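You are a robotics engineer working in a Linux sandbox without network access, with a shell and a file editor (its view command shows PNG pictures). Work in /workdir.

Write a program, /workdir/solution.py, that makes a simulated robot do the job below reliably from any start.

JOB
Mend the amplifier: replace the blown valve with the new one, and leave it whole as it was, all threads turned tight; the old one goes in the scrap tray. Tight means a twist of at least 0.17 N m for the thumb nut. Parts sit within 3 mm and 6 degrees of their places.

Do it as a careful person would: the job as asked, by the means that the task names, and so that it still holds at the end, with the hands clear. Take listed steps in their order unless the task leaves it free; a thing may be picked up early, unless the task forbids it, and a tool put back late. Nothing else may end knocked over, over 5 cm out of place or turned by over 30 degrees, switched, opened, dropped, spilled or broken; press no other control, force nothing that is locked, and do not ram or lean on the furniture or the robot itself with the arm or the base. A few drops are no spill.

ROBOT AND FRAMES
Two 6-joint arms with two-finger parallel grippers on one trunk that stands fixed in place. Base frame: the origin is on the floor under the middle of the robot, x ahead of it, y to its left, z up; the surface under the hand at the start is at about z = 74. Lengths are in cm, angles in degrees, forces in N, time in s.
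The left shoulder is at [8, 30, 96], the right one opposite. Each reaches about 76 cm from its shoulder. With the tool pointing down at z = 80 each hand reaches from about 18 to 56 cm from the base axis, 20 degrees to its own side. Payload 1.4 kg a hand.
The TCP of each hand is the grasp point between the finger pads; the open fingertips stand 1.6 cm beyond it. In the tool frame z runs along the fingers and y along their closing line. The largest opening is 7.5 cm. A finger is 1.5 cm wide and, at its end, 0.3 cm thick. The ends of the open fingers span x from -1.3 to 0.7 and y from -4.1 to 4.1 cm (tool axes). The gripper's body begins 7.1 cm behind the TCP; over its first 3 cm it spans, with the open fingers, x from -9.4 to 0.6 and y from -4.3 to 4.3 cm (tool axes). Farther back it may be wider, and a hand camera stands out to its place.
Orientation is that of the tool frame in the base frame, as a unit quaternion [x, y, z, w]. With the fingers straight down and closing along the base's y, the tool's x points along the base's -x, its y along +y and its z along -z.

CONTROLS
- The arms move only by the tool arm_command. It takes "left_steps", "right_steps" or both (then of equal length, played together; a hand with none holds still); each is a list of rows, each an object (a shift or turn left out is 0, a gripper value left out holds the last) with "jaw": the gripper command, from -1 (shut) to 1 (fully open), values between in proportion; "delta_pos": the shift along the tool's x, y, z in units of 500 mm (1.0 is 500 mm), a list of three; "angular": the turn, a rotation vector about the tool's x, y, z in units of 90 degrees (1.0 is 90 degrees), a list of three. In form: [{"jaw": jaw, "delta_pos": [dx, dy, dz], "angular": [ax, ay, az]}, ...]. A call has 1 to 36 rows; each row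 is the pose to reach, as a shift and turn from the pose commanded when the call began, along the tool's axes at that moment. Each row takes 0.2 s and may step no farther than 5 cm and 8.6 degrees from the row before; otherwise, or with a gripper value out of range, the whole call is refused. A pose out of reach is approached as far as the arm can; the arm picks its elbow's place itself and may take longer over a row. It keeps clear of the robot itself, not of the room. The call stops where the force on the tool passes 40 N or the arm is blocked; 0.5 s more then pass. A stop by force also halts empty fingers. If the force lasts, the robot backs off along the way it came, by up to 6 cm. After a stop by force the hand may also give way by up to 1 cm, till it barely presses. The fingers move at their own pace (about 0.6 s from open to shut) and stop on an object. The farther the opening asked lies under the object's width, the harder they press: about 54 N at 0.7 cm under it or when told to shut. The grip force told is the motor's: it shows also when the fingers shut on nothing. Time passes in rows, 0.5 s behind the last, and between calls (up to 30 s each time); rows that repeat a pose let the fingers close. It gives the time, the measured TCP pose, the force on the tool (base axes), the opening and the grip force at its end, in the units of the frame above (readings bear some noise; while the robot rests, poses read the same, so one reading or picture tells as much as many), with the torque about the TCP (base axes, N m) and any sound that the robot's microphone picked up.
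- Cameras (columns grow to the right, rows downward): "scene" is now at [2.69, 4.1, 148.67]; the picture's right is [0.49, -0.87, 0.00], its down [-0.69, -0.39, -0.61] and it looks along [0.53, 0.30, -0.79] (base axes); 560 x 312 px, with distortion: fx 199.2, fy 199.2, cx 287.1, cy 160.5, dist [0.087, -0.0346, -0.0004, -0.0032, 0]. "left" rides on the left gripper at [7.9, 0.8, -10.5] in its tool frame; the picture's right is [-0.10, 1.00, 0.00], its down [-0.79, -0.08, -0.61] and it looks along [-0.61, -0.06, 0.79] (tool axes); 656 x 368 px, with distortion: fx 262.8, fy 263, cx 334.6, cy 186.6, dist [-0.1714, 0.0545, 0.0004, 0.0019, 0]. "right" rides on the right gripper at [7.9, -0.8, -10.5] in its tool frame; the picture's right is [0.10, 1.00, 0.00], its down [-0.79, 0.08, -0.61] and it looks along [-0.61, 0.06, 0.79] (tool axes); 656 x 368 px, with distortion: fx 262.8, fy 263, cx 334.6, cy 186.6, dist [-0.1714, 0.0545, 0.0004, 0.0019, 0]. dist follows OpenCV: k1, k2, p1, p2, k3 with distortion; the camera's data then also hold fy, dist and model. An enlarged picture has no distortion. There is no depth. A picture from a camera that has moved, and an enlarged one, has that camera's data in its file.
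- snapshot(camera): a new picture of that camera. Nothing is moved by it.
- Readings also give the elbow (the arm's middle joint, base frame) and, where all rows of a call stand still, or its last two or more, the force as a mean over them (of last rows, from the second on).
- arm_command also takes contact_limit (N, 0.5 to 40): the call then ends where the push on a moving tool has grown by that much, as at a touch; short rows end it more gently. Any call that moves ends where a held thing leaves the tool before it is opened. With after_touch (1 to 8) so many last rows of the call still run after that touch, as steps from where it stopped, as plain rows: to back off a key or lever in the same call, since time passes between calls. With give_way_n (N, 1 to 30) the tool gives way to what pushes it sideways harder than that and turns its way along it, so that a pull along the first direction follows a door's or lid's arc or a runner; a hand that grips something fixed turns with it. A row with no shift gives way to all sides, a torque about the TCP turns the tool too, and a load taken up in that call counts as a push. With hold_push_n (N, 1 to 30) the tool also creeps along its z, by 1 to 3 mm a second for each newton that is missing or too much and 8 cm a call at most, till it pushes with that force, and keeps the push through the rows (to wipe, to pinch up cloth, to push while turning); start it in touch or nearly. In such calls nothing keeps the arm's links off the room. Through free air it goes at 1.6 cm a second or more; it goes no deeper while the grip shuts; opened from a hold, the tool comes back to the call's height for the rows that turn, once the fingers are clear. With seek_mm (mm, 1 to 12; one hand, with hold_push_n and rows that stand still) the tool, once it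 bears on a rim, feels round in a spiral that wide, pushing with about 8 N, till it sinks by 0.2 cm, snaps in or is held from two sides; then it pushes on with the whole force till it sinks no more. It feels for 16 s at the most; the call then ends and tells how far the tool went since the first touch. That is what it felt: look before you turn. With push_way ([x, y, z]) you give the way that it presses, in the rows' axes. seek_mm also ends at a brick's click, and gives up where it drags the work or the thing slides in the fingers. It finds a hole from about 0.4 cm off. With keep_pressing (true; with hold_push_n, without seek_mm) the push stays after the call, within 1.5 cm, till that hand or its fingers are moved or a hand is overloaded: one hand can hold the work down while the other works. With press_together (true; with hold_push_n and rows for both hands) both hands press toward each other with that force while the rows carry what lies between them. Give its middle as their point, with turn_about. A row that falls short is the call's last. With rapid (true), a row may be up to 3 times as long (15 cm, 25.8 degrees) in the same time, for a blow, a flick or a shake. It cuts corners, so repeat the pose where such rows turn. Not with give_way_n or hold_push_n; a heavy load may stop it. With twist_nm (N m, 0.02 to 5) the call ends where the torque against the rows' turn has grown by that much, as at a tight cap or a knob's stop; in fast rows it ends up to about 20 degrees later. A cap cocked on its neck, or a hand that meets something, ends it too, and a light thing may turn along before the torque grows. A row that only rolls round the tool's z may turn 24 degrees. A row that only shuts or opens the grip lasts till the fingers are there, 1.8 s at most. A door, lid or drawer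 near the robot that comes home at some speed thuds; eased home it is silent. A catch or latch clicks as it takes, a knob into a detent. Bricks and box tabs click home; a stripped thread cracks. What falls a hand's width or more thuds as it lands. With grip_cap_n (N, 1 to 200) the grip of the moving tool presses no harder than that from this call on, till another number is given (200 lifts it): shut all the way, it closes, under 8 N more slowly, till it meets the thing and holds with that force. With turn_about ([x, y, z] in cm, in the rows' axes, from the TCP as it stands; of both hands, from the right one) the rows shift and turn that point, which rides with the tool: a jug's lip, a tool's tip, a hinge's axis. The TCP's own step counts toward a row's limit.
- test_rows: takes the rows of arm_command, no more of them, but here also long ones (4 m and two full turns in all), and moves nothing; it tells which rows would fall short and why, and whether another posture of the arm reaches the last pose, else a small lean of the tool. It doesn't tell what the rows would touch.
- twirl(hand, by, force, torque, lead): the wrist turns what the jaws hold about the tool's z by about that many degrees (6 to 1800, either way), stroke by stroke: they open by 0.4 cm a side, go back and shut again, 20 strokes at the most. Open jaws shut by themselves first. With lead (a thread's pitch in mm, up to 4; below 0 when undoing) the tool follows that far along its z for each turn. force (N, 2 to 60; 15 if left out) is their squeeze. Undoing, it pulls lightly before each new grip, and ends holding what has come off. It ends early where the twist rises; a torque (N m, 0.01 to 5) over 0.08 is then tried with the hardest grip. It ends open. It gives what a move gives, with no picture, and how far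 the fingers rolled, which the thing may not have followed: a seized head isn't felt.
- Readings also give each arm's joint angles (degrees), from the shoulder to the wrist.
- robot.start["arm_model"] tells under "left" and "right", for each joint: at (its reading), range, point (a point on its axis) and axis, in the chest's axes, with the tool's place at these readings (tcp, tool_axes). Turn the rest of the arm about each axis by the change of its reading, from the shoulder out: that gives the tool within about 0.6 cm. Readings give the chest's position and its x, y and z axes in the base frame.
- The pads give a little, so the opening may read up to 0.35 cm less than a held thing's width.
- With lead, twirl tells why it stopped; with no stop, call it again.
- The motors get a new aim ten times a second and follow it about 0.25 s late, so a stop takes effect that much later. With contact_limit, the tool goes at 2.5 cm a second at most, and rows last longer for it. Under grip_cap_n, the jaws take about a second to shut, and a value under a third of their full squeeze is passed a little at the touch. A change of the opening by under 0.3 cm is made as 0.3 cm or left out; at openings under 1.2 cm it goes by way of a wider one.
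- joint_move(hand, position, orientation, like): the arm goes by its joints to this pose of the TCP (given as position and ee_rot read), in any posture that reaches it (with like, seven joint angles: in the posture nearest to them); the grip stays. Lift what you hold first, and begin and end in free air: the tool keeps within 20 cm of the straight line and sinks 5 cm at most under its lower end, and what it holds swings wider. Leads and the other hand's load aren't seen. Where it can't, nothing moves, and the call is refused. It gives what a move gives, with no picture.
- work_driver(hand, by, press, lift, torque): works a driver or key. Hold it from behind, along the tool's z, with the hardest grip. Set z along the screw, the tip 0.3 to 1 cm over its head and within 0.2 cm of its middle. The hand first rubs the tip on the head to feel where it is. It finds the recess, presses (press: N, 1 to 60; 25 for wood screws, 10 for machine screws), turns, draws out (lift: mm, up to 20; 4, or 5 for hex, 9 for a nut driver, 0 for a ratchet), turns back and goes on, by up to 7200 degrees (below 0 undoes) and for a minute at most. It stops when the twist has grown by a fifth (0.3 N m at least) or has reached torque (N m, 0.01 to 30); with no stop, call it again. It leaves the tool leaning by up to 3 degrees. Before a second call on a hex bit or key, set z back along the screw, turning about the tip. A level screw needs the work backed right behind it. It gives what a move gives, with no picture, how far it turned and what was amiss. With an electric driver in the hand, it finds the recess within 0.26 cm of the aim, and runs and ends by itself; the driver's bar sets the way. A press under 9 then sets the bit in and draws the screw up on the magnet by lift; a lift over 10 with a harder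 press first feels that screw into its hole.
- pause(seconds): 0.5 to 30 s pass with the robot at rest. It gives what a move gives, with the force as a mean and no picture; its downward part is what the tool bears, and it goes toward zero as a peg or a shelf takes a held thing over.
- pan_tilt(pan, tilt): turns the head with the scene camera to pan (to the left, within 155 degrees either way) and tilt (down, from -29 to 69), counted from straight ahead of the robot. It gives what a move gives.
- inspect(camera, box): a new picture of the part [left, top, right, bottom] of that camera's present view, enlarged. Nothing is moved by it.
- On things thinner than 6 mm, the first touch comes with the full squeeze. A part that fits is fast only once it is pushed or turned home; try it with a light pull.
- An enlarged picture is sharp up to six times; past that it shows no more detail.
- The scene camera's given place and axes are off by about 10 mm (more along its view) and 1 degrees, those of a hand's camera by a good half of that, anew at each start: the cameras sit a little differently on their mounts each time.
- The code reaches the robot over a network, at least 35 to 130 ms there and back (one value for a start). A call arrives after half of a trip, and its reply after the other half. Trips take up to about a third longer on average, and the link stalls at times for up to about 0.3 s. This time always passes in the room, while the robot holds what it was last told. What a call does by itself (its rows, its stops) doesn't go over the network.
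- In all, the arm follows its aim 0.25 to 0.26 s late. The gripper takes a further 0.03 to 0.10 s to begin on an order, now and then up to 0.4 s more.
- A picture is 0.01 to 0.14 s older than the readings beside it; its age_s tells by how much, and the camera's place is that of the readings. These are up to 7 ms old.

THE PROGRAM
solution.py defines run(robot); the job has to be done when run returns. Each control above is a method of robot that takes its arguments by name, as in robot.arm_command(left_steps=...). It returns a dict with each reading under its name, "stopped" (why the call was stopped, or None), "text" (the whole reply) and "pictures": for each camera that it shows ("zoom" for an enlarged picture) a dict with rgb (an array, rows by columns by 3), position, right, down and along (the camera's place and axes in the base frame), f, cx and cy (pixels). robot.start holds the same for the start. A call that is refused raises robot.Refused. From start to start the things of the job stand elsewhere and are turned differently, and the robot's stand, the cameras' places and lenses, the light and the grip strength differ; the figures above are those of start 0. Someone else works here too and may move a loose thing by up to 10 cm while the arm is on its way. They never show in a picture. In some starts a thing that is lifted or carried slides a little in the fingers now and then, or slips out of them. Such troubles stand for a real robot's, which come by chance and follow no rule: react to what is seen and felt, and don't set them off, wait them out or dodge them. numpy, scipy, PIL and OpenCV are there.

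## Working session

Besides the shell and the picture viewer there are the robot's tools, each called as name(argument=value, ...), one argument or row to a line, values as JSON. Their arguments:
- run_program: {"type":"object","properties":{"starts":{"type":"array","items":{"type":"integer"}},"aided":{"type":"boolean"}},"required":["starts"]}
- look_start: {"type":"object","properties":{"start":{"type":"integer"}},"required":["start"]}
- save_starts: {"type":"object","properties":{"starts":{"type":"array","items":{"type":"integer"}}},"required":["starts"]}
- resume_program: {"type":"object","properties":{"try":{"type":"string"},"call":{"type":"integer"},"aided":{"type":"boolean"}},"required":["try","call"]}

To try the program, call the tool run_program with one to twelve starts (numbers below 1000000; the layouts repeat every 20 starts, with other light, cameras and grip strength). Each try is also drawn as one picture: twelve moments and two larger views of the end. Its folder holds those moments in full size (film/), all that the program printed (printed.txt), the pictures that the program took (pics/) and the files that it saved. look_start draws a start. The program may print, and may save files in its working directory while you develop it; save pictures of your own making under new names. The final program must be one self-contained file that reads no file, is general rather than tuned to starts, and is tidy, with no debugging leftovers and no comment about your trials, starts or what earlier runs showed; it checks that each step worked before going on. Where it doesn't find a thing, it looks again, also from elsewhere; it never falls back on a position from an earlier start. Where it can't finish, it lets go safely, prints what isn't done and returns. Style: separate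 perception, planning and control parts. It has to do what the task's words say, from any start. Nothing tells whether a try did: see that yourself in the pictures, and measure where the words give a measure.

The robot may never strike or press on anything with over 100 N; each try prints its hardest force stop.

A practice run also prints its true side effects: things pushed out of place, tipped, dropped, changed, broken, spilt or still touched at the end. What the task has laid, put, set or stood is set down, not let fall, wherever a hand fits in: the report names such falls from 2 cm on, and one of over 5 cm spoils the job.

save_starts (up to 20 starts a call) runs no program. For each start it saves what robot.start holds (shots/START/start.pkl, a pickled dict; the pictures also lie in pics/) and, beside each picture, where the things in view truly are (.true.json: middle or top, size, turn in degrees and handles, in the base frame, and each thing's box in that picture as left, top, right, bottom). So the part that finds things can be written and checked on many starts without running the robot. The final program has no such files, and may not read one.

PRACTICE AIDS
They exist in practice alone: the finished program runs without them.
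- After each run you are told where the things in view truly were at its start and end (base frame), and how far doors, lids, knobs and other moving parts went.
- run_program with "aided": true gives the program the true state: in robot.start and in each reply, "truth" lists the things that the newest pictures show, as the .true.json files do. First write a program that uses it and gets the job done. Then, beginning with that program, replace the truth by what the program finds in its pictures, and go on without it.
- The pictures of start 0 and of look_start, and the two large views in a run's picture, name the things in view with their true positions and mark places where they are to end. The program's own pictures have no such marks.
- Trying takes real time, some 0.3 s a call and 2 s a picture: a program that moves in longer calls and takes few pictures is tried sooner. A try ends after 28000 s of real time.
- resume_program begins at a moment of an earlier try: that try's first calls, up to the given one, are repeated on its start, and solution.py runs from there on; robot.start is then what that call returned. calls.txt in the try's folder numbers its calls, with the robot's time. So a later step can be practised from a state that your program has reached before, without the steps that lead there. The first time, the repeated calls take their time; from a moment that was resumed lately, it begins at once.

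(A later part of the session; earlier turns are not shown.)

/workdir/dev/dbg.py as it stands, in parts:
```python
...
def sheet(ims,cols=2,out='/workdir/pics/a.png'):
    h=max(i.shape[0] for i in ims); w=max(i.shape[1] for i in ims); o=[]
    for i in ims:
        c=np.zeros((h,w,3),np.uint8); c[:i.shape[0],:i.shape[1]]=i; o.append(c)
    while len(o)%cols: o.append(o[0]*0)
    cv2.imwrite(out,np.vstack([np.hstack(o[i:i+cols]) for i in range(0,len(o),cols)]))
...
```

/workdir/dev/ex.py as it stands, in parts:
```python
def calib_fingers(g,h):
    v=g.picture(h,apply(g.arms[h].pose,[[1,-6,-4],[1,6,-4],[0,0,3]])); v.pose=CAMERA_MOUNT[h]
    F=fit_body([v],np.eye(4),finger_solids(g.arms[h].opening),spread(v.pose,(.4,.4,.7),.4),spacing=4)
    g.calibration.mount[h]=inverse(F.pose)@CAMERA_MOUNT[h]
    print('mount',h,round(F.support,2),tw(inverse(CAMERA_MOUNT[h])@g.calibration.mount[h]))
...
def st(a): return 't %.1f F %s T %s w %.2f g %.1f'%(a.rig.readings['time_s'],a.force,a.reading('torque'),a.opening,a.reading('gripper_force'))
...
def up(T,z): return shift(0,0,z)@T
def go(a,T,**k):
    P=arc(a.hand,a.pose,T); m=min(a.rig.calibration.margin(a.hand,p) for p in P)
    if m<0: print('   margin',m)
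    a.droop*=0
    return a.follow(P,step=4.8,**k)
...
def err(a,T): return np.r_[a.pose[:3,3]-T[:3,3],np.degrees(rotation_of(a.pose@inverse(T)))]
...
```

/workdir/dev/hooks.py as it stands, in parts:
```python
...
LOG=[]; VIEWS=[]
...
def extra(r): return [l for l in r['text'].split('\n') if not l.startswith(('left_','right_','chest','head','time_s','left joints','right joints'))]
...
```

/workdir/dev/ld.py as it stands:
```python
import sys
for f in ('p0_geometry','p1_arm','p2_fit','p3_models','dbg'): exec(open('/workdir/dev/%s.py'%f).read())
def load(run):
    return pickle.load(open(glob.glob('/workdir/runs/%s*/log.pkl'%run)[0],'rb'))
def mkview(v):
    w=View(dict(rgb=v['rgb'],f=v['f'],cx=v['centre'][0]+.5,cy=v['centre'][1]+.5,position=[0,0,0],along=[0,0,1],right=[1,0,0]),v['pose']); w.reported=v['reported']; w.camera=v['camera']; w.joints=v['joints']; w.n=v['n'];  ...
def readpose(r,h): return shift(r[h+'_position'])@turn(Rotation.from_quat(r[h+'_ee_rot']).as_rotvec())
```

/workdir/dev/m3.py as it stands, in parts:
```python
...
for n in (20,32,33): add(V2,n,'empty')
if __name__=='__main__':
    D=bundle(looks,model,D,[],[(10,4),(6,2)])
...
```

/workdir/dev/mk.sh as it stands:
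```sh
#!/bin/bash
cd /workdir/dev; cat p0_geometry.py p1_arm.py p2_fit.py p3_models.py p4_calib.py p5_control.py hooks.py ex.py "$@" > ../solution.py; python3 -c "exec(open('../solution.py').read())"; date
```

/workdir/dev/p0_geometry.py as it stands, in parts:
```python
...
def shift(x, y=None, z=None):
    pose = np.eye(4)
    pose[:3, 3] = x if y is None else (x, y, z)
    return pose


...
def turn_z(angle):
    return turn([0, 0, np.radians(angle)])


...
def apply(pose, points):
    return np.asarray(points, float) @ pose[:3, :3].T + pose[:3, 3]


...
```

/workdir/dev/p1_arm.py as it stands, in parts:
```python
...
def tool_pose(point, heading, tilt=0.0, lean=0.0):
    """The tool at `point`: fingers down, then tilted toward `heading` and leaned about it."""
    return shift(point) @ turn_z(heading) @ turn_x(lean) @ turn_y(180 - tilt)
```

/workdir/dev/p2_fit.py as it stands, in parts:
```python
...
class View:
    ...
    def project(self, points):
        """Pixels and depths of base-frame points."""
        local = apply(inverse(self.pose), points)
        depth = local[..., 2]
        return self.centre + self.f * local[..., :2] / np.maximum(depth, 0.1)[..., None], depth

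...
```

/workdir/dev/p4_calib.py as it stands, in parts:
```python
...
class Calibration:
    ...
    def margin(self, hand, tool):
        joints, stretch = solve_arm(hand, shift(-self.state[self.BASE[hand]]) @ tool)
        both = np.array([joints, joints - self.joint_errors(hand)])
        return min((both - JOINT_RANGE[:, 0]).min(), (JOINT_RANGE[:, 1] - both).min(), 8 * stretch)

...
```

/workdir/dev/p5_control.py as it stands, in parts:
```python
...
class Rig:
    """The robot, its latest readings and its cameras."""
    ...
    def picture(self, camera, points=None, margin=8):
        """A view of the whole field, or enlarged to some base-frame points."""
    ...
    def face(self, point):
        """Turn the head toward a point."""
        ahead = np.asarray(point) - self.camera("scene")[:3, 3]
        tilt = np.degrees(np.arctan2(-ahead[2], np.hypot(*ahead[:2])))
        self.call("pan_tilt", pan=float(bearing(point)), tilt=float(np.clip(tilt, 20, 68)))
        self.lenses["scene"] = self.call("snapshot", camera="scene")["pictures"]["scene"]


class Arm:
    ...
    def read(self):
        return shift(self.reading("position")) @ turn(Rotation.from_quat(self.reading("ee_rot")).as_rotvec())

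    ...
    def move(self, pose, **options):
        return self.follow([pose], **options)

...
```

run_program(
  starts=[30,31,32,33,34,35,36,37,38,39,40],
  aided=true,
)

```text
start 30: the program ran to its end; ended at 12 s after 17 calls; force stops 0; side effects: none; picture: runs/017_start30/film.png
truly, at the start (base frame, cm): valve amplifier middle [47.3, -28.7, 82.6], turned -149.0 degrees; guard cage middle [45.3, -25.4, 85.7], turned -149.0 degrees; valve shield middle [45.3, -25.4, 83.8], turned -149.0 degrees; thumb nut middle [51.1, -21.9, 90.6], turned -149.0 degrees; thumb nut middle [39.5, -29.0, 90.6], turned -149.0 degrees; scrap tray top [26.1, -48.4, 74.4], turned 45.0 degrees; scrap tray middle [26.1, -48.4, 75.5], turned -135.0 degrees; valve stand middle [36.4, -57.9, 74.9], turned -135.0 degrees
truly, at the end (base frame, cm): valve amplifier middle [47.3, -28.7, 82.6], turned -149.0 degrees; guard cage middle [45.3, -25.4, 85.7], turned -149.0 degrees; new valve middle [56.4, -40.9, 75.5], turned -44.0 degrees; valve shield middle [45.3, -25.4, 83.8], turned -149.0 degrees; thumb nut middle [51.1, -21.9, 90.6], turned -149.0 degrees; thumb nut middle [39.5, -29.0, 90.6], turned -149.0 degrees; scrap tray top [26.1, -48.4, 74.4], turned 45.0 degrees; scrap tray middle [26.1, -48.4, 75.5], turned -135.0 degrees; valve stand middle [36.4, -57.9, 74.9], turned -135.0 degrees; leaflet middle [67.5, -61.1, 87.3], turned -123.0 degrees
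mount left 0.99 [ 0.11 -0.04  0.33 -0.19  0.13 -0.33]
mount right 0.95 [-0.59 -0.06  0.11 -0.4  -0.33 -0.29]
time 4744.273990154266 4760.342188835144 12.0

start 31: the program ran to its end; ended at 13 s after 17 calls; force stops 0; side effects: none; picture: runs/017_start31/film.png
truly, at the start (base frame, cm): valve amplifier middle [44.9, 8.7, 82.6], turned -73.0 degrees; guard cage middle [41.3, 7.6, 85.7], turned -73.0 degrees; new valve middle [63.6, 16.9, 75.5], turned 119.0 degrees; valve shield middle [41.3, 7.6, 83.8], turned -73.0 degrees; thumb nut middle [39.3, 14.1, 90.6], turned -73.0 degrees; thumb nut middle [43.3, 1.1, 90.6], turned -73.0 degrees; scrap tray top [62.6, -9.3, 74.4], turned 135.0 degrees; scrap tray middle [62.6, -9.3, 75.5], turned -45.0 degrees; leaflet middle [77.7, 32.1, 87.3], turned -50.0 degrees; transistor middle [81.1, -25.0, 74.7], turned -45.0 degrees; transistor middle [81.2, -33.6, 74.7], turned -45.0 degrees
truly, at the end (base frame, cm): valve amplifier middle [44.9, 8.7, 82.6], turned -73.0 degrees; guard cage middle [41.3, 7.6, 85.7], turned -73.0 degrees; new valve middle [63.6, 16.9, 75.5], turned 119.0 degrees; valve shield middle [41.3, 7.6, 83.8], turned -73.0 degrees; thumb nut middle [39.3, 14.1, 90.6], turned -73.0 degrees; thumb nut middle [43.3, 1.1, 90.6], turned -73.0 degrees; scrap tray top [62.6, -9.3, 74.4], turned 135.0 degrees; leaflet middle [77.7, 32.1, 87.3], turned -50.0 degrees; valve stand middle [72.1, 1.1, 74.9], turned -45.0 degrees; scrap tray middle [62.6, -9.3, 75.5], turned -45.0 degrees
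mount left 0.99 [-0.15 -0.06  1.23 -0.37  0.02 -0.24]
mount right 0.81 [ 0.56 -0.18  1.54  0.04  0.48  0.69]
time 4742.361571550369 4759.207665681839 13.1

start 32: the program ran to its end; ended at 13 s after 17 calls; force stops 0; side effects: none; picture: runs/017_start32/film.png
truly, at the start (base frame, cm): valve amplifier middle [47.6, 15.2, 82.6], turned -69.0 degrees; guard cage middle [44.0, 13.9, 85.7], turned -69.0 degrees; new valve middle [64.6, -3.5, 75.5], turned -141.0 degrees; valve shield middle [44.0, 13.9, 83.8], turned -69.0 degrees; thumb nut middle [41.6, 20.2, 90.6], turned -69.0 degrees; thumb nut middle [46.4, 7.5, 90.6], turned -69.0 degrees; scrap tray top [69.7, -16.3, 74.4], turned 135.0 degrees; scrap tray middle [69.7, -16.3, 75.5], turned -45.0 degrees; leaflet middle [76.6, 29.9, 87.3], turned -35.0 degrees
truly, at the end (base frame, cm): valve amplifier middle [47.6, 15.2, 82.6], turned -69.0 degrees; guard cage middle [44.0, 13.9, 85.7], turned -69.0 degrees; new valve middle [64.6, -3.5, 75.5], turned -141.0 degrees; valve shield middle [44.0, 13.9, 83.8], turned -69.0 degrees; thumb nut middle [41.6, 20.2, 90.6], turned -69.0 degrees; thumb nut middle [46.4, 7.5, 90.6], turned -69.0 degrees; scrap tray top [69.7, -16.3, 74.4], turned 135.0 degrees; scrap tray middle [69.7, -16.3, 75.5], turned -45.0 degrees; valve stand middle [79.1, -6.0, 74.9], turned -45.0 degrees
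mount left 0.92 [ 0.27 -0.41 -0.25 -0.38  0.37 -0.09]
mount right 0.81 [ 0.19 -0.03 -0.71 -0.03  0.23  0.6 ]
time 4772.663874387741 4789.202466249466 13.2

start 33: the program ran to its end; ended at 13 s after 17 calls; force stops 0; side effects: none; picture: runs/017_start33/film.png
truly, at the start (base frame, cm): valve amplifier middle [46.6, 26.5, 82.6], turned -71.0 degrees; guard cage middle [43.0, 25.2, 85.7], turned -71.0 degrees; new valve middle [44.4, 5.4, 75.5], turned -139.0 degrees; valve shield middle [43.0, 25.2, 83.8], turned -71.0 degrees; thumb nut middle [45.2, 18.8, 90.6], turned -71.0 degrees; scrap tray top [42.7, -5.8, 74.4], turned 90.0 degrees; transistor middle [44.7, -30.0, 74.7], turned -90.0 degrees; transistor middle [38.7, -36.2, 74.7], turned -90.0 degrees; yellow potentiometer middle [44.7, -36.2, 75.7], turned -90.0 degrees; white jack socket middle [50.7, -29.8, 74.7], turned -90.0 degrees; blue potentiometer middle [50.7, -36.2, 75.7], turned -90.0 degrees; pedal battery middle [37.7, -43.2, 74.8], turned -90.0 degrees; circuit board middle [49.2, -43.2, 75.6], turned -90.0 degrees; parts rest middle [49.2, -43.2, 74.6], turned -90.0 degrees; black jack socket middle [56.7, -30.2, 74.7], turned -90.0 degrees; red potentiometer middle [56.7, -36.2, 75.7], turned -90.0 degrees
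truly, at the end (base frame, cm): valve amplifier middle [46.6, 26.5, 82.6], turned -71.0 degrees; guard cage middle [43.0, 25.2, 85.7], turned -71.0 degrees; new valve middle [44.4, 5.4, 75.5], turned -139.0 degrees; valve shield middle [43.0, 25.2, 83.8], turned -71.0 degrees; thumb nut middle [40.8, 31.7, 90.6], turned -71.0 degrees; scrap tray top [42.7, -5.8, 74.4], turned 90.0 degrees; scrap tray middle [42.7, -5.8, 75.5], turned -90.0 degrees; pedal battery middle [37.7, -43.2, 74.8], turned -90.0 degrees; pedal base middle [49.2, -54.0, 75.0], turned -90.0 degrees; pedal cover middle [49.2, -64.8, 75.5], turned -90.0 degrees; valve stand middle [56.7, -5.2, 74.9], turned -90.0 degrees; circuit board middle [49.2, -43.2, 75.6], turned -90.0 degrees; yellow potentiometer middle [44.7, -36.2, 75.7], turned -90.0 degrees; parts rest middle [49.2, -43.2, 74.6], turned -90.0 degrees; blue potentiometer middle [50.7, -36.2, 75.7], turned -90.0 degrees
mount left 0.94 [-0.69 -0.01  0.13  0.3  -0.27  0.27]
mount right 1.0 [-0.15 -0.2  -0.99 -0.17  0.09  0.22]
time 4706.93890786171 4725.31759929657 12.9

start 34: the program ran to its end; ended at 14 s after 17 calls; force stops 0; side effects: none; picture: runs/017_start34/film.png
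truly, at the start (base frame, cm): valve amplifier middle [49.1, 7.7, 82.6], turned -109.0 degrees; guard cage middle [45.5, 9.0, 85.7], turned -109.0 degrees; new valve middle [65.2, 1.6, 75.6], turned -99.0 degrees; valve shield middle [45.5, 9.0, 83.8], turned -109.0 degrees; thumb nut middle [47.8, 15.4, 90.6], turned -109.0 degrees; thumb nut middle [43.3, 2.6, 90.6], turned -109.0 degrees; scrap tray top [52.7, -15.8, 74.4], turned 90.0 degrees; transistor middle [48.7, -46.2, 74.7], turned -90.0 degrees; scrap tray middle [52.7, -15.8, 75.5], turned -90.0 degrees; yellow potentiometer middle [54.7, -46.2, 75.7], turned -90.0 degrees; white jack socket middle [60.7, -39.8, 74.7], turned -90.0 degrees; pedal battery middle [47.7, -53.2, 74.8], turned -90.0 degrees; black jack socket middle [66.7, -40.2, 74.7], turned -90.0 degrees; circuit board middle [59.2, -53.2, 75.6], turned -90.0 degrees; parts rest middle [59.2, -53.2, 74.6], turned -90.0 degrees; valve stand middle [66.7, -15.2, 74.9], turned -90.0 degrees
truly, at the end (base frame, cm): valve amplifier middle [49.1, 7.7, 82.6], turned -109.0 degrees; guard cage middle [45.5, 9.0, 85.7], turned -109.0 degrees; new valve middle [65.2, 1.6, 75.6], turned -99.0 degrees; valve shield middle [45.5, 9.0, 83.8], turned -109.0 degrees; thumb nut middle [47.8, 15.4, 90.6], turned -109.0 degrees; thumb nut middle [43.3, 2.6, 90.6], turned -109.0 degrees; scrap tray top [52.7, -15.8, 74.4], turned 90.0 degrees; scrap tray middle [52.7, -15.8, 75.5], turned -90.0 degrees; pedal battery middle [47.7, -53.2, 74.8], turned -90.0 degrees; transistor middle [48.7, -46.2, 74.7], turned -90.0 degrees; valve stand middle [66.7, -15.2, 74.9], turned -90.0 degrees; yellow potentiometer middle [54.7, -46.2, 75.7], turned -90.0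 degrees; leaflet middle [87.8, 14.7, 87.3], turned -107.0 degrees; transistor middle [54.7, -40.0, 74.7], turned -90.0 degrees; circuit board middle [59.2, -53.2, 75.6], turned -90.0 degrees; parts rest middle [59.2, -53.2, 74.6], turned -90.0 degrees
mount left 0.96 [-0.49  0.33  1.26  0.2  -0.3   0.29]
mount right 1.0 [ 0.34  0.06  0.7  -0.52 -0.02 -0.13]
time 4770.466433525085 4787.899252653122 14.2

start 35: the program ran to its end; ended at 12 s after 17 calls; force stops 0; side effects: none; picture: runs/017_start35/film.png
truly, at the start (base frame, cm): valve amplifier middle [51.2, -24.5, 82.6], turned -138.0 degrees; guard cage middle [48.7, -21.7, 85.7], turned -138.0 degrees; new valve middle [32.3, -45.1, 75.5], turned 144.0 degrees; valve shield middle [48.7, -21.7, 83.8], turned -138.0 degrees; thumb nut middle [53.8, -17.1, 90.6], turned -138.0 degrees; thumb nut middle [43.6, -26.2, 90.6], turned -138.0 degrees; scrap tray top [22.6, -44.9, 74.4], turned 45.0 degrees; scrap tray middle [22.6, -44.9, 75.5], turned -135.0 degrees; valve stand middle [41.7, -44.1, 74.9], turned -120.0 degrees; white jack socket middle [11.2, -67.6, 74.7], turned -135.0 degrees
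truly, at the end (base frame, cm): valve amplifier middle [51.2, -24.5, 82.6], turned -138.0 degrees; guard cage middle [48.7, -21.7, 85.7], turned -138.0 degrees; new valve middle [32.3, -45.1, 75.5], turned 144.0 degrees; valve shield middle [48.7, -21.7, 83.8], turned -138.0 degrees; thumb nut middle [53.8, -17.1, 90.6], turned -138.0 degrees; thumb nut middle [43.6, -26.2, 90.6], turned -138.0 degrees; scrap tray top [22.6, -44.9, 74.4], turned 45.0 degrees; scrap tray middle [22.6, -44.9, 75.5], turned -135.0 degrees; valve stand middle [41.7, -44.1, 74.9], turned -120.0 degrees; black jack socket middle [15.2, -72.0, 74.7], turned -135.0 degrees; red potentiometer middle [11.0, -76.3, 75.7], turned -135.0 degrees
mount left 0.94 [ 0.19 -0.45 -0.92 -0.79  0.25  0.31]
mount right 0.97 [ 0.13 -0.02  0.75 -0.36 -0.07 -0.06]
time 4704.468660831451 4722.089921712875 12.1

start 36: the program ran to its end; ended at 14 s after 17 calls; force stops 0; side effects: none; picture: runs/017_start36/film.png
truly, at the start (base frame, cm): valve amplifier middle [46.9, 31.2, 82.6], turned -71.0 degrees; keeper bar middle [43.3, 30.0, 88.6], turned -71.0 degrees; guard cage middle [43.3, 30.0, 85.7], turned -71.0 degrees; new valve middle [56.3, 12.0, 75.5], turned 111.0 degrees; valve shield middle [43.3, 30.0, 83.8], turned -71.0 degrees; thumb nut middle [41.1, 36.4, 90.6], turned -71.0 degrees; thumb nut middle [45.4, 23.5, 90.6], turned -71.0 degrees; scrap tray top [41.9, 2.0, 74.4], turned -30.0 degrees; transistor middle [44.7, -30.0, 74.7], turned -90.0 degrees; transistor middle [38.7, -36.2, 74.7], turned -90.0 degrees; yellow potentiometer middle [44.7, -36.2, 75.7], turned -90.0 degrees; white jack socket middle [50.7, -29.8, 74.7], turned -90.0 degrees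; blue potentiometer middle [50.7, -36.2, 75.7], turned -90.0 degrees; pedal battery middle [37.7, -43.2, 74.8], turned -90.0 degrees; circuit board middle [49.2, -43.2, 75.6], turned -90.0 degrees; parts rest middle [49.2, -43.2, 74.6], turned -90.0 degrees
truly, at the end (base frame, cm): valve amplifier middle [46.9, 31.2, 82.6], turned -71.0 degrees; keeper bar middle [43.3, 30.0, 88.6], turned -71.0 degrees; guard cage middle [43.3, 30.0, 85.7], turned -71.0 degrees; new valve middle [56.3, 12.0, 75.5], turned 111.0 degrees; valve shield middle [43.3, 30.0, 83.8], turned -71.0 degrees; thumb nut middle [41.1, 36.4, 90.6], turned -71.0 degrees; thumb nut middle [45.4, 23.5, 90.6], turned -71.0 degrees; scrap tray top [41.9, 2.0, 74.4], turned -30.0 degrees; scrap tray middle [41.9, 2.0, 75.5], turned 150.0 degrees; pedal battery middle [37.7, -43.2, 74.8], turned -90.0 degrees; valve stand middle [56.7, -5.2, 74.9], turned -90.0 degrees; pedal base middle [49.2, -54.0, 75.0], turned -90.0 degrees; pedal cover middle [49.2, -64.8, 75.5], turned -90.0 degrees; circuit board middle [49.2, -43.2, 75.6], turned -90.0 degrees; yellow potentiometer middle [44.7, -36.2, 75.7], turned -90.0 degrees; parts rest middle [49.2, -43.2, 74.6], turned -90.0 degrees
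mount left 0.98 [ 0.13 -0.26 -1.06 -0.24  0.1  -0.36]
mount right 1.0 [ 0.2  -0.05 -0.12 -0.2  -0.17 -0.17]
time 4711.405652761459 4729.997242450714 13.5

start 37: the program ran to its end; ended at 13 s after 17 calls; force stops 0; side effects: none; picture: runs/017_start37/film.png
truly, at the start (base frame, cm): valve amplifier middle [48.8, 21.2, 82.6], turned -52.0 degrees; guard cage middle [45.8, 18.8, 85.7], turned -52.0 degrees; new valve middle [40.3, 7.8, 75.5], turned -102.0 degrees; valve shield middle [45.8, 18.8, 83.8], turned -52.0 degrees; thumb nut middle [41.6, 24.1, 90.6], turned -52.0 degrees; thumb nut middle [50.0, 13.5, 90.6], turned -52.0 degrees; scrap tray top [62.2, -6.4, 74.4], turned -34.0 degrees; scrap tray middle [62.2, -6.4, 75.5], turned 146.0 degrees; leaflet middle [73.4, 33.1, 87.3], turned -60.0 degrees; transistor middle [81.1, -25.0, 74.7], turned -45.0 degrees; transistor middle [81.2, -33.6, 74.7], turned -45.0 degrees
truly, at the end (base frame, cm): valve amplifier middle [48.8, 21.2, 82.6], turned -52.0 degrees; guard cage middle [45.8, 18.8, 85.7], turned -52.0 degrees; new valve middle [40.3, 7.8, 75.5], turned -102.0 degrees; valve shield middle [45.8, 18.8, 83.8], turned -52.0 degrees; thumb nut middle [41.6, 24.1, 90.6], turned -52.0 degrees; thumb nut middle [50.0, 13.5, 90.6], turned -52.0 degrees; scrap tray top [62.2, -6.4, 74.4], turned -34.0 degrees
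mount left 0.91 [-0.41  0.17  0.67  0.06 -0.46 -0.16]
mount right 0.85 [ 0.69 -0.45  0.25  0.08  0.25  0.43]
time 4770.138018846512 4786.316214799881 12.5

start 38: the program ran to its end; ended at 14 s after 17 calls; force stops 0; side effects: none; picture: runs/017_start38/film.png
truly, at the start (base frame, cm): valve amplifier middle [48.3, 14.2, 82.6], turned -68.0 degrees; guard cage middle [44.8, 12.8, 85.7], turned -68.0 degrees; new valve middle [67.4, 2.4, 75.5], turned 148.0 degrees; valve shield middle [44.8, 12.8, 83.8], turned -68.0 degrees; thumb nut middle [42.3, 19.1, 90.6], turned -68.0 degrees; thumb nut middle [47.3, 6.5, 90.6], turned -68.0 degrees; scrap tray top [49.4, -12.3, 74.4], turned 157.0 degrees; transistor middle [49.7, -40.0, 74.7], turned -90.0 degrees; transistor middle [43.7, -46.2, 74.7], turned -90.0 degrees; yellow potentiometer middle [49.7, -46.2, 75.7], turned -90.0 degrees; scrap tray middle [49.4, -12.3, 75.5], turned -23.0 degrees; blue potentiometer middle [55.7, -46.2, 75.7], turned -90.0 degrees; pedal battery middle [42.7, -53.2, 74.8], turned -90.0 degrees; valve stand middle [61.7, -15.2, 74.9], turned -90.0 degrees; circuit board middle [54.2, -53.2, 75.6], turned -90.0 degrees; parts rest middle [54.2, -53.2, 74.6], turned -90.0 degrees
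truly, at the end (base frame, cm): valve amplifier middle [48.3, 14.2, 82.6], turned -68.0 degrees; guard cage middle [44.8, 12.8, 85.7], turned -68.0 degrees; new valve middle [67.4, 2.4, 75.5], turned 148.0 degrees; valve shield middle [44.8, 12.8, 83.8], turned -68.0 degrees; thumb nut middle [42.3, 19.1, 90.6], turned -68.0 degrees; thumb nut middle [47.3, 6.5, 90.6], turned -68.0 degrees; scrap tray top [49.4, -12.3, 74.4], turned 157.0 degrees; scrap tray middle [49.4, -12.3, 75.5], turned -23.0 degrees; pedal battery middle [42.7, -53.2, 74.8], turned -90.0 degrees; transistor middle [43.7, -46.2, 74.7], turned -90.0 degrees; valve stand middle [61.7, -15.2, 74.9], turned -90.0 degrees; yellow potentiometer middle [49.7, -46.2, 75.7], turned -90.0 degrees; circuit board middle [54.2, -53.2, 75.6], turned -90.0 degrees; transistor middle [49.7, -40.0, 74.7], turned -90.0 degrees; parts rest middle [54.2, -53.2, 74.6], turned -90.0 degrees; pedal base middle [54.2, -64.0, 75.0], turned -90.0 degrees
mount left 0.96 [-0.11  0.44 -0.32 -0.57 -0.15 -0.13]
mount right 0.99 [-0.24  0.13  0.34  0.05  0.06  0.2 ]
time 4739.32173371315 4756.110105514526 13.8

start 39: the program ran to its end; ended at 14 s after 17 calls; force stops 0; side effects: none; picture: runs/017_start39/film.png
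truly, at the start (base frame, cm): valve amplifier middle [46.9, 10.2, 82.6], turned -85.0 degrees; guard cage middle [43.1, 9.9, 85.7], turned -85.0 degrees; new valve middle [72.8, -22.0, 75.6], turned -169.0 degrees; valve shield middle [43.1, 9.9, 83.8], turned -85.0 degrees; thumb nut middle [42.5, 16.7, 90.6], turned -85.0 degrees; thumb nut middle [43.7, 3.1, 90.6], turned -85.0 degrees; scrap tray top [61.2, -14.5, 74.4], turned -27.0 degrees; scrap tray middle [61.2, -14.5, 75.5], turned 153.0 degrees; leaflet middle [74.7, 27.0, 87.3], turned -56.0 degrees; valve stand middle [79.1, -13.1, 74.9], turned -45.0 degrees
truly, at the end (base frame, cm): valve amplifier middle [46.9, 10.2, 82.6], turned -85.0 degrees; guard cage middle [43.1, 9.9, 85.7], turned -85.0 degrees; new valve middle [72.8, -22.0, 75.6], turned -169.0 degrees; valve shield middle [43.1, 9.9, 83.8], turned -85.0 degrees; thumb nut middle [42.5, 16.7, 90.6], turned -85.0 degrees; thumb nut middle [43.7, 3.1, 90.6], turned -85.0 degrees; scrap tray top [61.2, -14.5, 74.4], turned -27.0 degrees; scrap tray middle [61.2, -14.5, 75.5], turned 153.0 degrees; valve stand middle [79.1, -13.1, 74.9], turned -45.0 degrees
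mount left 0.98 [-0.03 -0.22 -0.81 -0.19  0.01  0.08]
mount right 0.72 [-0.22 -0.29  0.07  0.09 -0.48 -0.2 ]
time 4737.991356372833 4754.78315448761 14.0

start 40: the program ran to its end; ended at 14 s after 17 calls; force stops 0; side effects: none; picture: runs/017_start40/film.png
truly, at the start (base frame, cm): valve amplifier middle [47.5, 13.7, 82.6], turned -83.0 degrees; guard cage middle [43.8, 13.2, 85.7], turned -83.0 degrees; new valve middle [65.1, 4.6, 75.5], turned -152.0 degrees; valve shield middle [43.7, 13.2, 83.8], turned -83.0 degrees; thumb nut middle [43.0, 20.0, 90.6], turned -83.0 degrees; thumb nut middle [44.5, 6.5, 90.6], turned -83.0 degrees; scrap tray top [50.8, -8.6, 74.4], turned -76.0 degrees; transistor middle [49.7, -35.0, 74.7], turned -90.0 degrees; transistor middle [43.7, -41.2, 74.7], turned -90.0 degrees; yellow potentiometer middle [49.7, -41.2, 75.7], turned -90.0 degrees; white jack socket middle [55.7, -34.8, 74.7], turned -90.0 degrees; pedal battery middle [42.7, -48.2, 74.8], turned -90.0 degrees; black jack socket middle [61.7, -35.2, 74.7], turned -90.0 degrees; circuit board middle [54.2, -48.2, 75.6], turned -90.0 degrees; parts rest middle [54.2, -48.2, 74.6], turned -90.0 degrees; scrap tray middle [50.8, -8.6, 75.5], turned 104.0 degrees
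truly, at the end (base frame, cm): valve amplifier middle [47.5, 13.7, 82.6], turned -83.0 degrees; guard cage middle [43.8, 13.2, 85.7], turned -83.0 degrees; new valve middle [65.1, 4.6, 75.5], turned -152.0 degrees; valve shield middle [43.7, 13.2, 83.8], turned -83.0 degrees; thumb nut middle [43.0, 20.0, 90.6], turned -83.0 degrees; thumb nut middle [44.5, 6.5, 90.6], turned -83.0 degrees; scrap tray top [50.8, -8.6, 74.4], turned -76.0 degrees; scrap tray middle [50.8, -8.6, 75.5], turned 104.0 degrees; pedal battery middle [42.7, -48.2, 74.8], turned -90.0 degrees; valve stand middle [61.7, -10.2, 74.9], turned -90.0 degrees; transistor middle [43.7, -41.2, 74.7], turned -90.0 degrees; leaflet middle [83.2, 22.3, 87.3], turned -86.0 degrees; yellow potentiometer middle [49.7, -41.2, 75.7], turned -90.0 degrees; circuit board middle [54.2, -48.2, 75.6], turned -90.0 degrees; pedal base middle [54.2, -59.0, 75.0], turned -90.0 degrees; parts rest middle [54.2, -48.2, 74.6], turned -90.0 degrees
mount left 0.97 [ 0.17  0.04 -0.48 -0.47  0.12 -0.05]
mount right 0.99 [-0.22 -0.19  0.72 -0.24 -0.26  0.27]
time 4705.629087924957 4724.2193512916565 13.6
```

```bash
cd /workdir/dev; cat > v1.py <<'EOF'
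exec(open('ld.py').read())
def survey(s): return load('01[67]_start%d'%s if s!=30 else '017_start30')
def G(v,g=.7): return np.ascontiguousarray((255*(v['rgb'][...,::-1]/255)**g).astype(np.uint8))
def label(im,t): cv2.putText(im,str(t),(4,16),0,.55,(0,255,255),1); return im
if __name__=='__main__':
    k=int(sys.argv[1]); sc=float(sys.argv[3])
    sheet([label(cv2.resize(G(survey(s)[1][k]),None,fx=sc,fy=sc,interpolation=cv2.INTER_AREA),s) for s in range(21,41)],int(sys.argv[2]))
EOF
python3 v1.py 2 4 0.85; cp ../pics/a.png ../pics/b.png; python3 v1.py 9 4 0.7
```

```text
(no output)
```

View /workdir/pics/b.png

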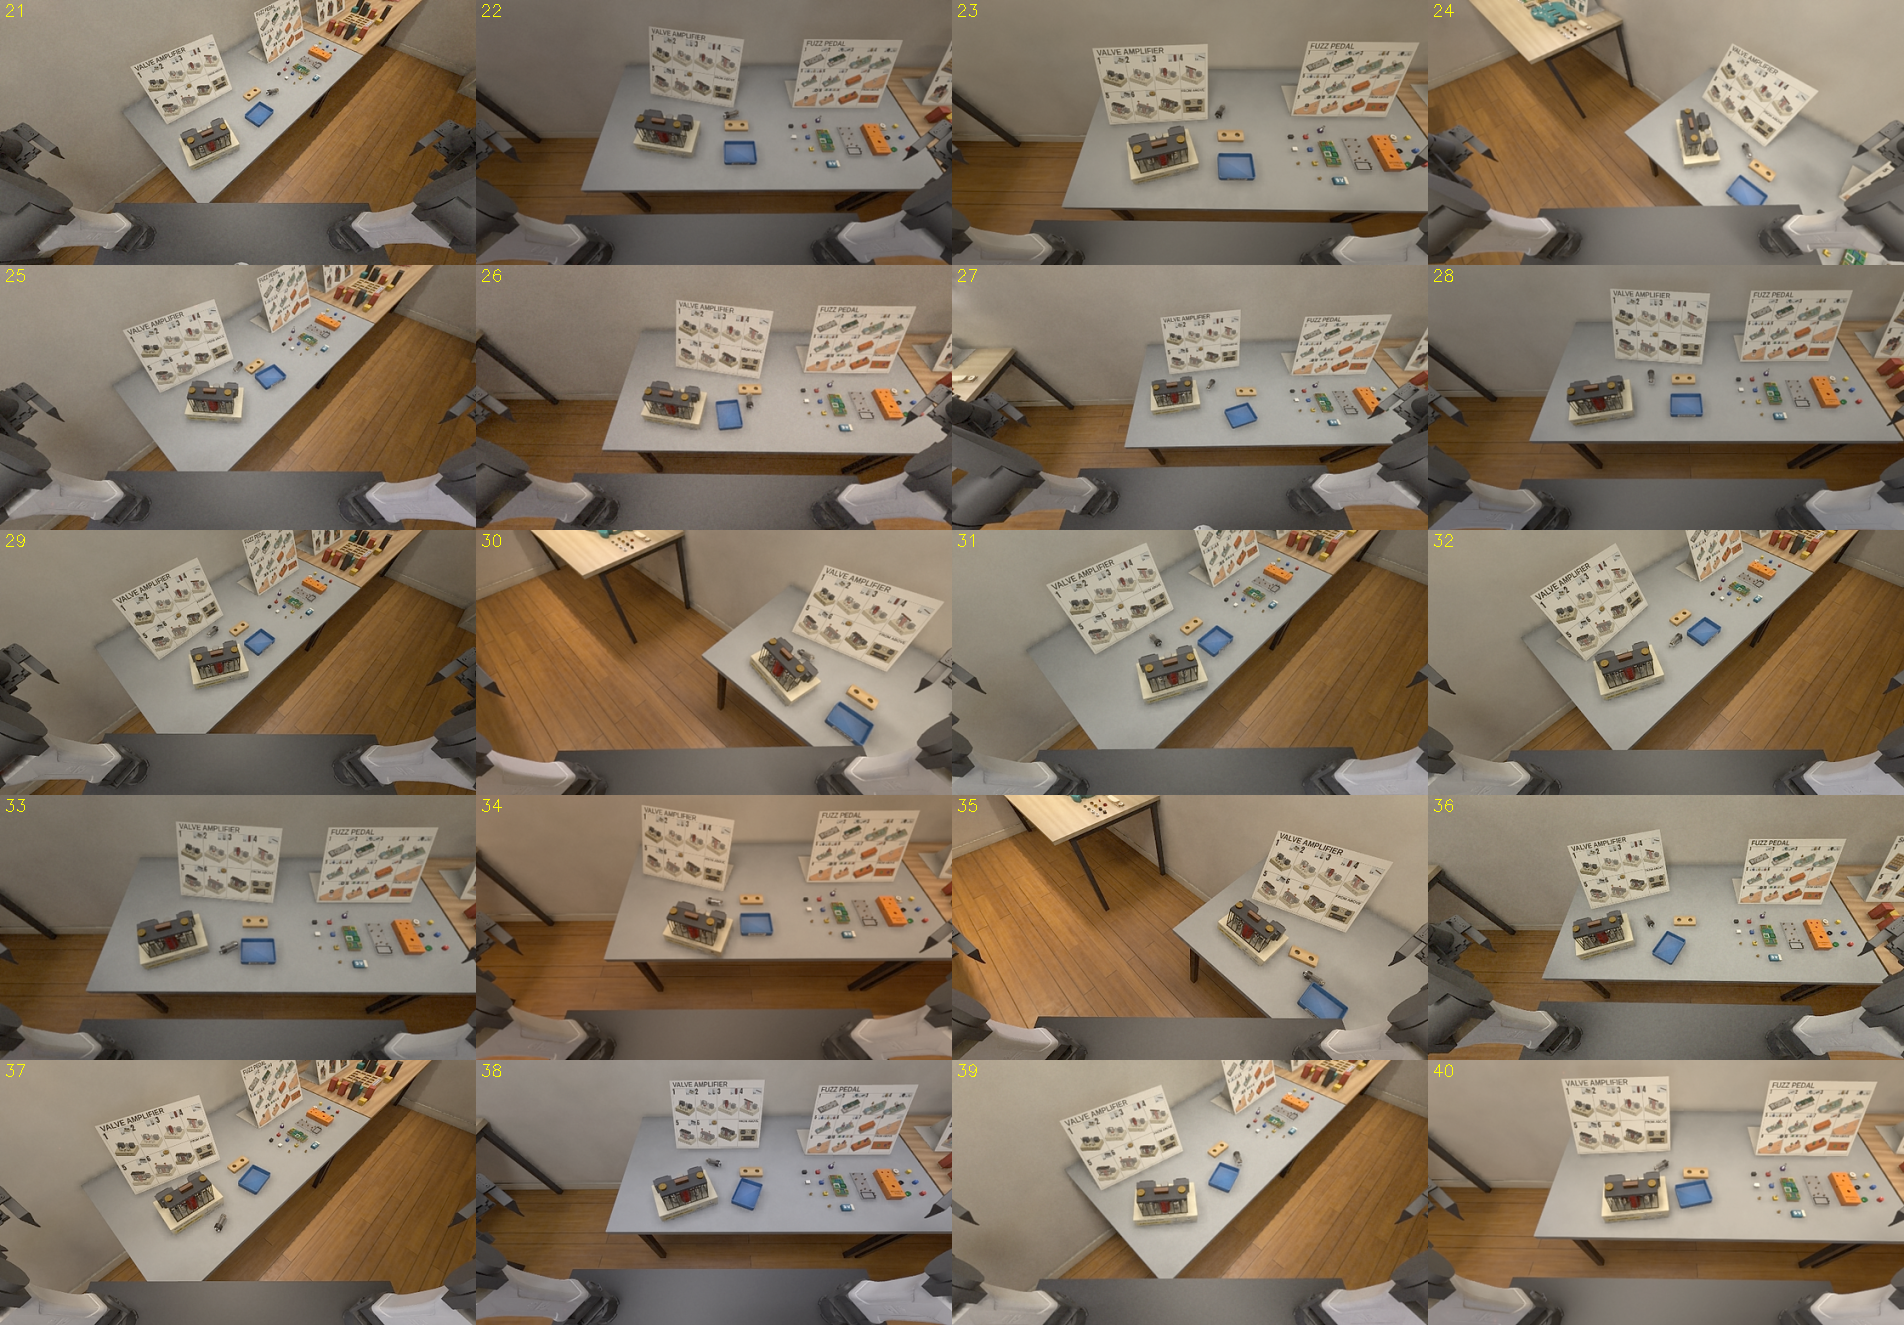

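View /workdir/pics/a.png

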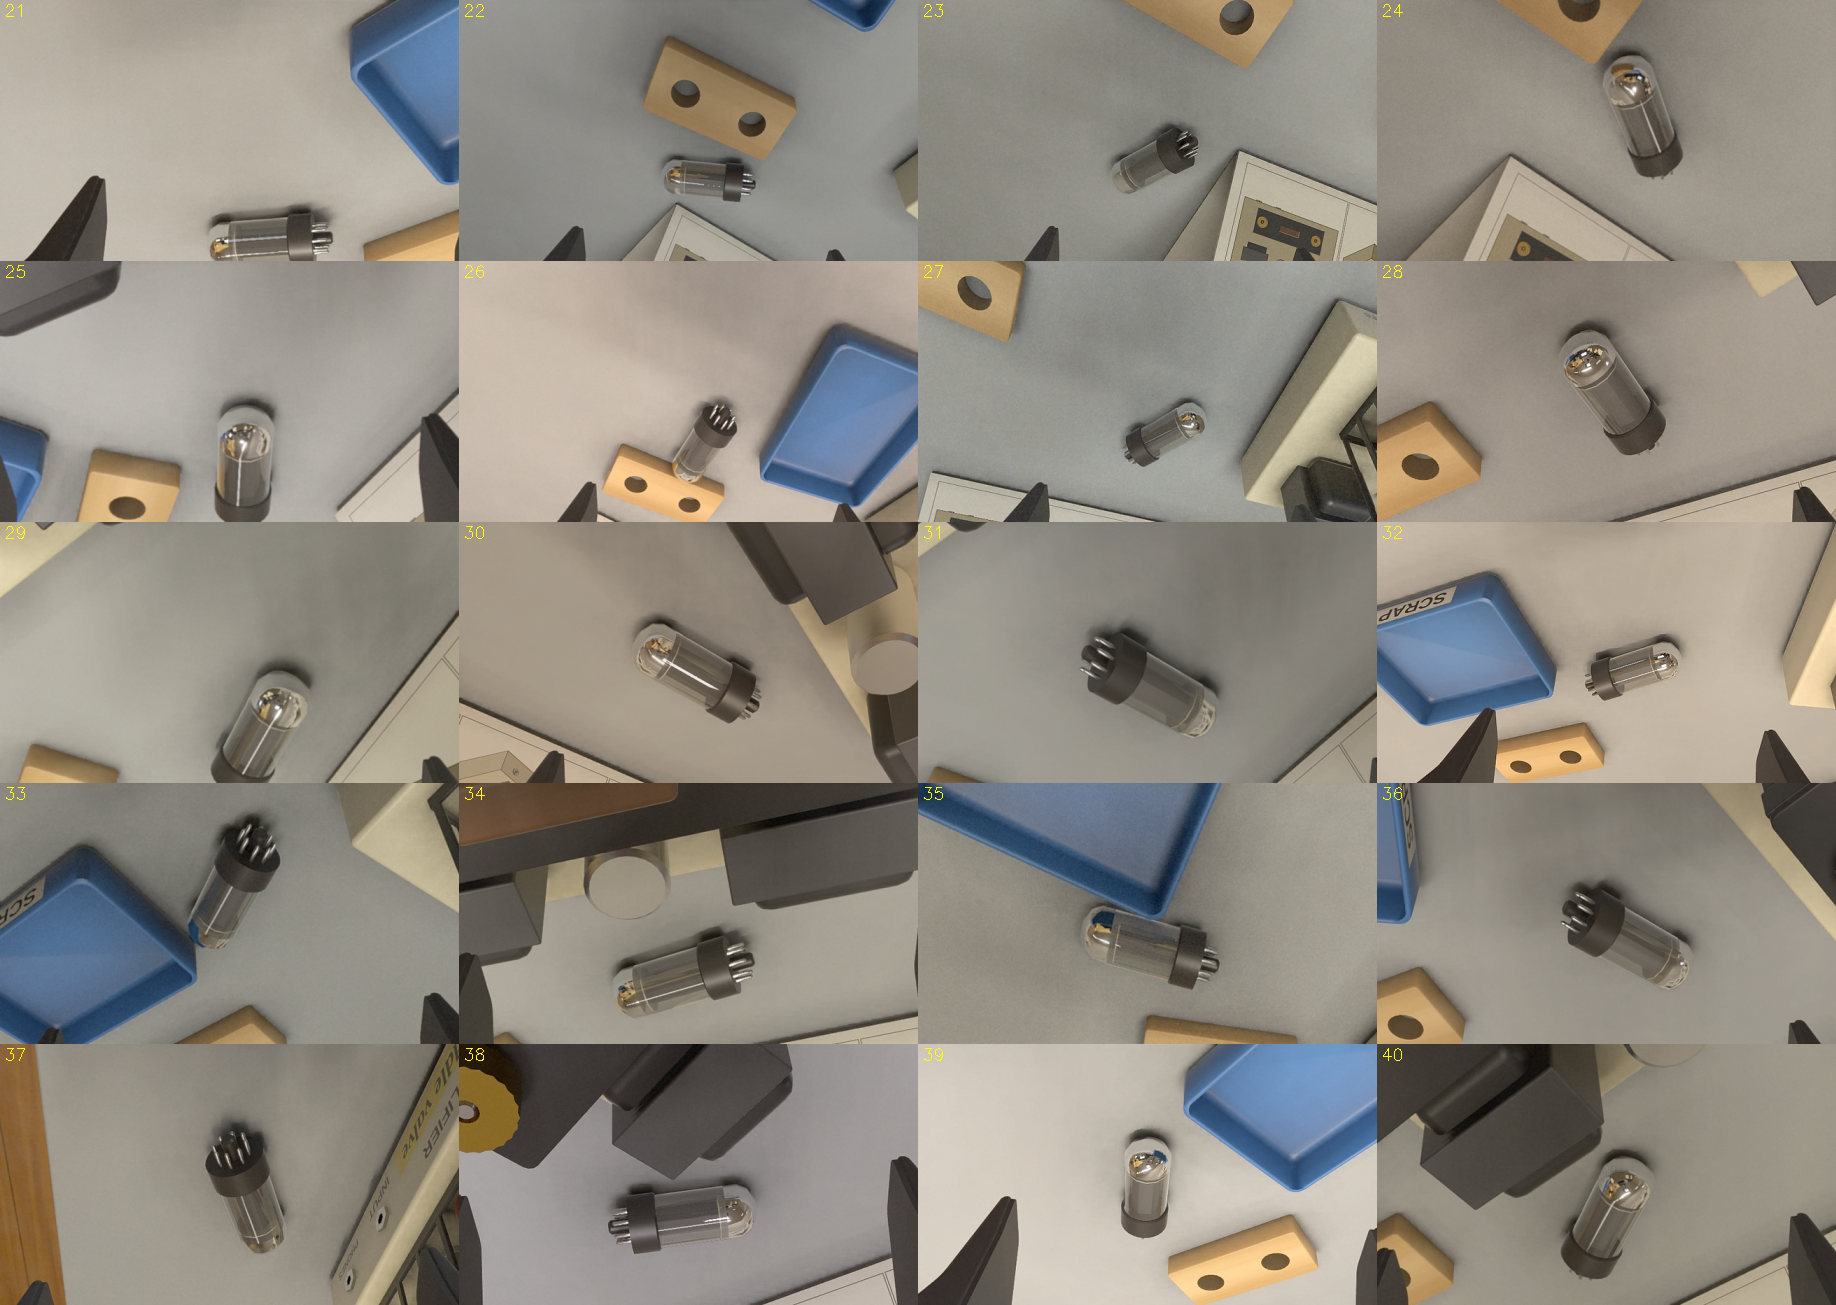

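```bash
cd /workdir/dev; cat > v2.py <<'EOF'
exec(open('v1.py').read().split("if __name__")[0])
L,V=load('012_start0')
print([(v['n'],v['camera'],int(v['f'])) for v in V])
EOF
python3 v2.py; cat > e12.py <<'EOF'
def experiment(robot):
    g=Rig(robot); c=g.calibration; a=g.arms['left']; b=g.arms['right']
    for h,x in g.arms.items():
        x.move(up(x.pose,12),step=4.5); calib_fingers(g,h)
    g.face((35,10,105))
    def shot(): 
        g.picture('scene',apply(a.pose,[[12,0,-10],[-12,0,-10],[0,0,3],[0,0,-34],[0,8,-10],[0,-8,-10]]))
    go(a,tool_pose((38,5,112),-45,80)); shot()
    go(a,tool_pose((38,5,112),-45,80)@turn_z(90)); shot()
    go(a,tool_pose((38,5,112),-45,80)@turn_z(-90)); shot()
    go(a,tool_pose((42,12,100),-20,10))
    go(b,tool_pose((30,-8,108),55,55)); g.picture('right')
    go(a,tool_pose((42,12,100),-20,10)@turn_z(90)); g.picture('right')
    go(a,tool_pose((42,12,100),-20,10)@turn_z(-90)); g.picture('right')
    # how near may the hands come?
    go(b,tool_pose((30,-20,104),30,30))
    P=np.array([40,0,102.])
    for hl,tl,rl,hr,tr_,rr in ((-45,60,0,45,60,0),(-45,20,0,45,80,0),(-80,70,0,80,70,90)):
        A=tool_pose(P,hl,tl)@turn_z(rl); B=tool_pose(P,hr,tr_)@turn_z(rr)
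        print('margins',c.margin('left',A),c.margin('right',B))
        go(a,A@shift(0,0,-2.5),opening=2.8); go(b,B@shift(0,0,-10),opening=4.6)
        for d in (6,4,3):
            b.move(B@shift(0,0,-d),step=1); print(d,st(b),err(b,B@shift(0,0,-d)),extra(LOG[-1][2])[:1])
        g.picture('scene',P+np.array([[-12,-12,-5],[12,12,12]])); b.move(B@shift(0,0,-12))
EOF
./mk.sh e12.py
```

```text
[(3, 'left', 346), (10, 'left', 427), (17, 'left', 379), (18, 'left', 815), (20, 'left', 1271), (21, 'scene', 1200), (23, 'right', 477), (26, 'right', 959), (28, 'right', 922), (32, 'right', 348), (33, 'right', 1525)]
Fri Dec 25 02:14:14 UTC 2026
```

run_program(
  starts=[0],
  aided=true,
)

```text
start 0: the program ran to its end; ended at 61 s after 41 calls; force stops 0; side effects: none; picture: runs/018_start0/film.png
truly, at the start (base frame, cm): valve amplifier middle [47.5, 13.7, 82.6], turned -83.0 degrees; guard cage middle [43.8, 13.2, 85.7], turned -83.0 degrees; new valve middle [65.1, 4.6, 75.5], turned -152.0 degrees; valve shield middle [43.7, 13.2, 83.8], turned -83.0 degrees; thumb nut middle [43.0, 20.0, 90.6], turned -83.0 degrees; thumb nut middle [44.5, 6.5, 90.6], turned -83.0 degrees; scrap tray top [50.8, -8.6, 74.4], turned -76.0 degrees; transistor middle [49.7, -35.0, 74.7], turned -90.0 degrees; transistor middle [43.7, -41.2, 74.7], turned -90.0 degrees; yellow potentiometer middle [49.7, -41.2, 75.7], turned -90.0 degrees; white jack socket middle [55.7, -34.8, 74.7], turned -90.0 degrees; pedal battery middle [42.7, -48.2, 74.8], turned -90.0 degrees; black jack socket middle [61.7, -35.2, 74.7], turned -90.0 degrees; circuit board middle [54.2, -48.2, 75.6], turned -90.0 degrees; parts rest middle [54.2, -48.2, 74.6], turned -90.0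 degrees; scrap tray middle [50.8, -8.6, 75.5], turned 104.0 degrees
truly, at the end (base frame, cm): valve amplifier middle [47.5, 13.7, 82.6], turned -83.0 degrees; guard cage middle [43.8, 13.2, 85.7], turned -83.0 degrees; new valve middle [65.1, 4.6, 75.5], turned -152.0 degrees; valve shield middle [43.7, 13.2, 83.8], turned -83.0 degrees; thumb nut middle [43.0, 20.0, 90.6], turned -83.0 degrees; thumb nut middle [44.5, 6.5, 90.6], turned -83.0 degrees; scrap tray top [50.8, -8.6, 74.4], turned -76.0 degrees; scrap tray middle [50.8, -8.6, 75.5], turned 104.0 degrees; valve stand middle [61.7, -10.2, 74.9], turned -90.0 degrees; transistor middle [49.7, -35.0, 74.7], turned -90.0 degrees; white jack socket middle [55.7, -34.8, 74.7], turned -90.0 degrees; transistor middle [43.7, -41.2, 74.7], turned -90.0 degrees; yellow potentiometer middle [49.7, -41.2, 75.7], turned -90.0 degrees
mount left 0.97 [ 0.18  0.09 -0.76 -0.29 -0.22 -0.43]
mount right 1.0 [-0.28  0.45 -0.32  0.13  0.32  0.51]
margins 60.734349514671564 60.734349514671564
6 t 40.4 F [-3.7 -3.7 -3.4] T [0.02 0.03 0.05] w 4.60 g 0.0 [-0.24 -0.18 -0.22 -0.24  0.1   0.27] []
4 t 41.4 F [-3.  -3.4 -1. ] T [ 0.06 -0.07  0.09] w 4.60 g 0.0 [-0.23 -0.05 -0.29 -0.24  0.21  0.43] []
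3 t 42.3 F [-5.3 -7.  -2.6] T [ 0.3  -0.24  0.25] w 4.60 g 0.0 [-0.34 -0.25  0.15 -0.24  0.1   0.27] []
margins 11.271111394192104 39.389263167552684
6 t 47.9 F [-1.  -1.9 -0.2] T [-0.11  0.06  0.06] w 4.60 g 0.0 [-0.1  -0.06 -0.33 -0.6   0.21  0.03] []
4 t 49.1 F [-4.8 -2.9 -2.2] T [ 0.   -0.03 -0.03] w 4.60 g 0.0 [-0.05 -0.23 -0.13 -0.53  0.23 -0.05] []
3 t 50.0 F [-2.  -2.6 -0.1] T [-0.06  0.01 -0.01] w 4.60 g 0.1 [-0.11 -0.13 -0.18 -0.6   0.21  0.03] []
margins 39.39091957138485 34.542184827822865
6 t 58.2 F [-0.2 -1.7  1.1] T [0.   0.04 0.02] w 4.60 g 0.1 [-0.14 -0.01  0.28  0.2  -0.23 -0.09] []
4 t 59.2 F [ 0.3 -0.6  1.4] T [0.   0.06 0.05] w 4.60 g 0.0 [-0.16 -0.01  0.26  0.2  -0.23 -0.09] []
3 t 60.0 F [-1.1 -1.1 -0.6] T [0.02 0.04 0.05] w 4.60 g 0.0 [-0.13 -0.02 -0.05 -0.02  0.2  -0.09] []
```

```bash
cd /workdir/dev; cat > v2.py <<'EOF'
exec(open('v1.py').read().split("if __name__")[0])
L,V=load('018_start0')
ims=[]
for v in V[2:]:
    w=mkview(v); im=G(v,.55); T=v['tools']['left']
    if len(ims)<6:
      for z in range(0,-26,-5):
        for x in range(-10,11,5):
            q=w.project(apply(T,(x,0,z)))[0]; cv2.circle(im,tuple(int(k) for k in q),2,(0,255,0) if x else (0,0,255),-1)
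    ims.append(label(im,v['n']))
sheet(ims,3)
EOF
python3 v2.py
```

```text
(no output)
```

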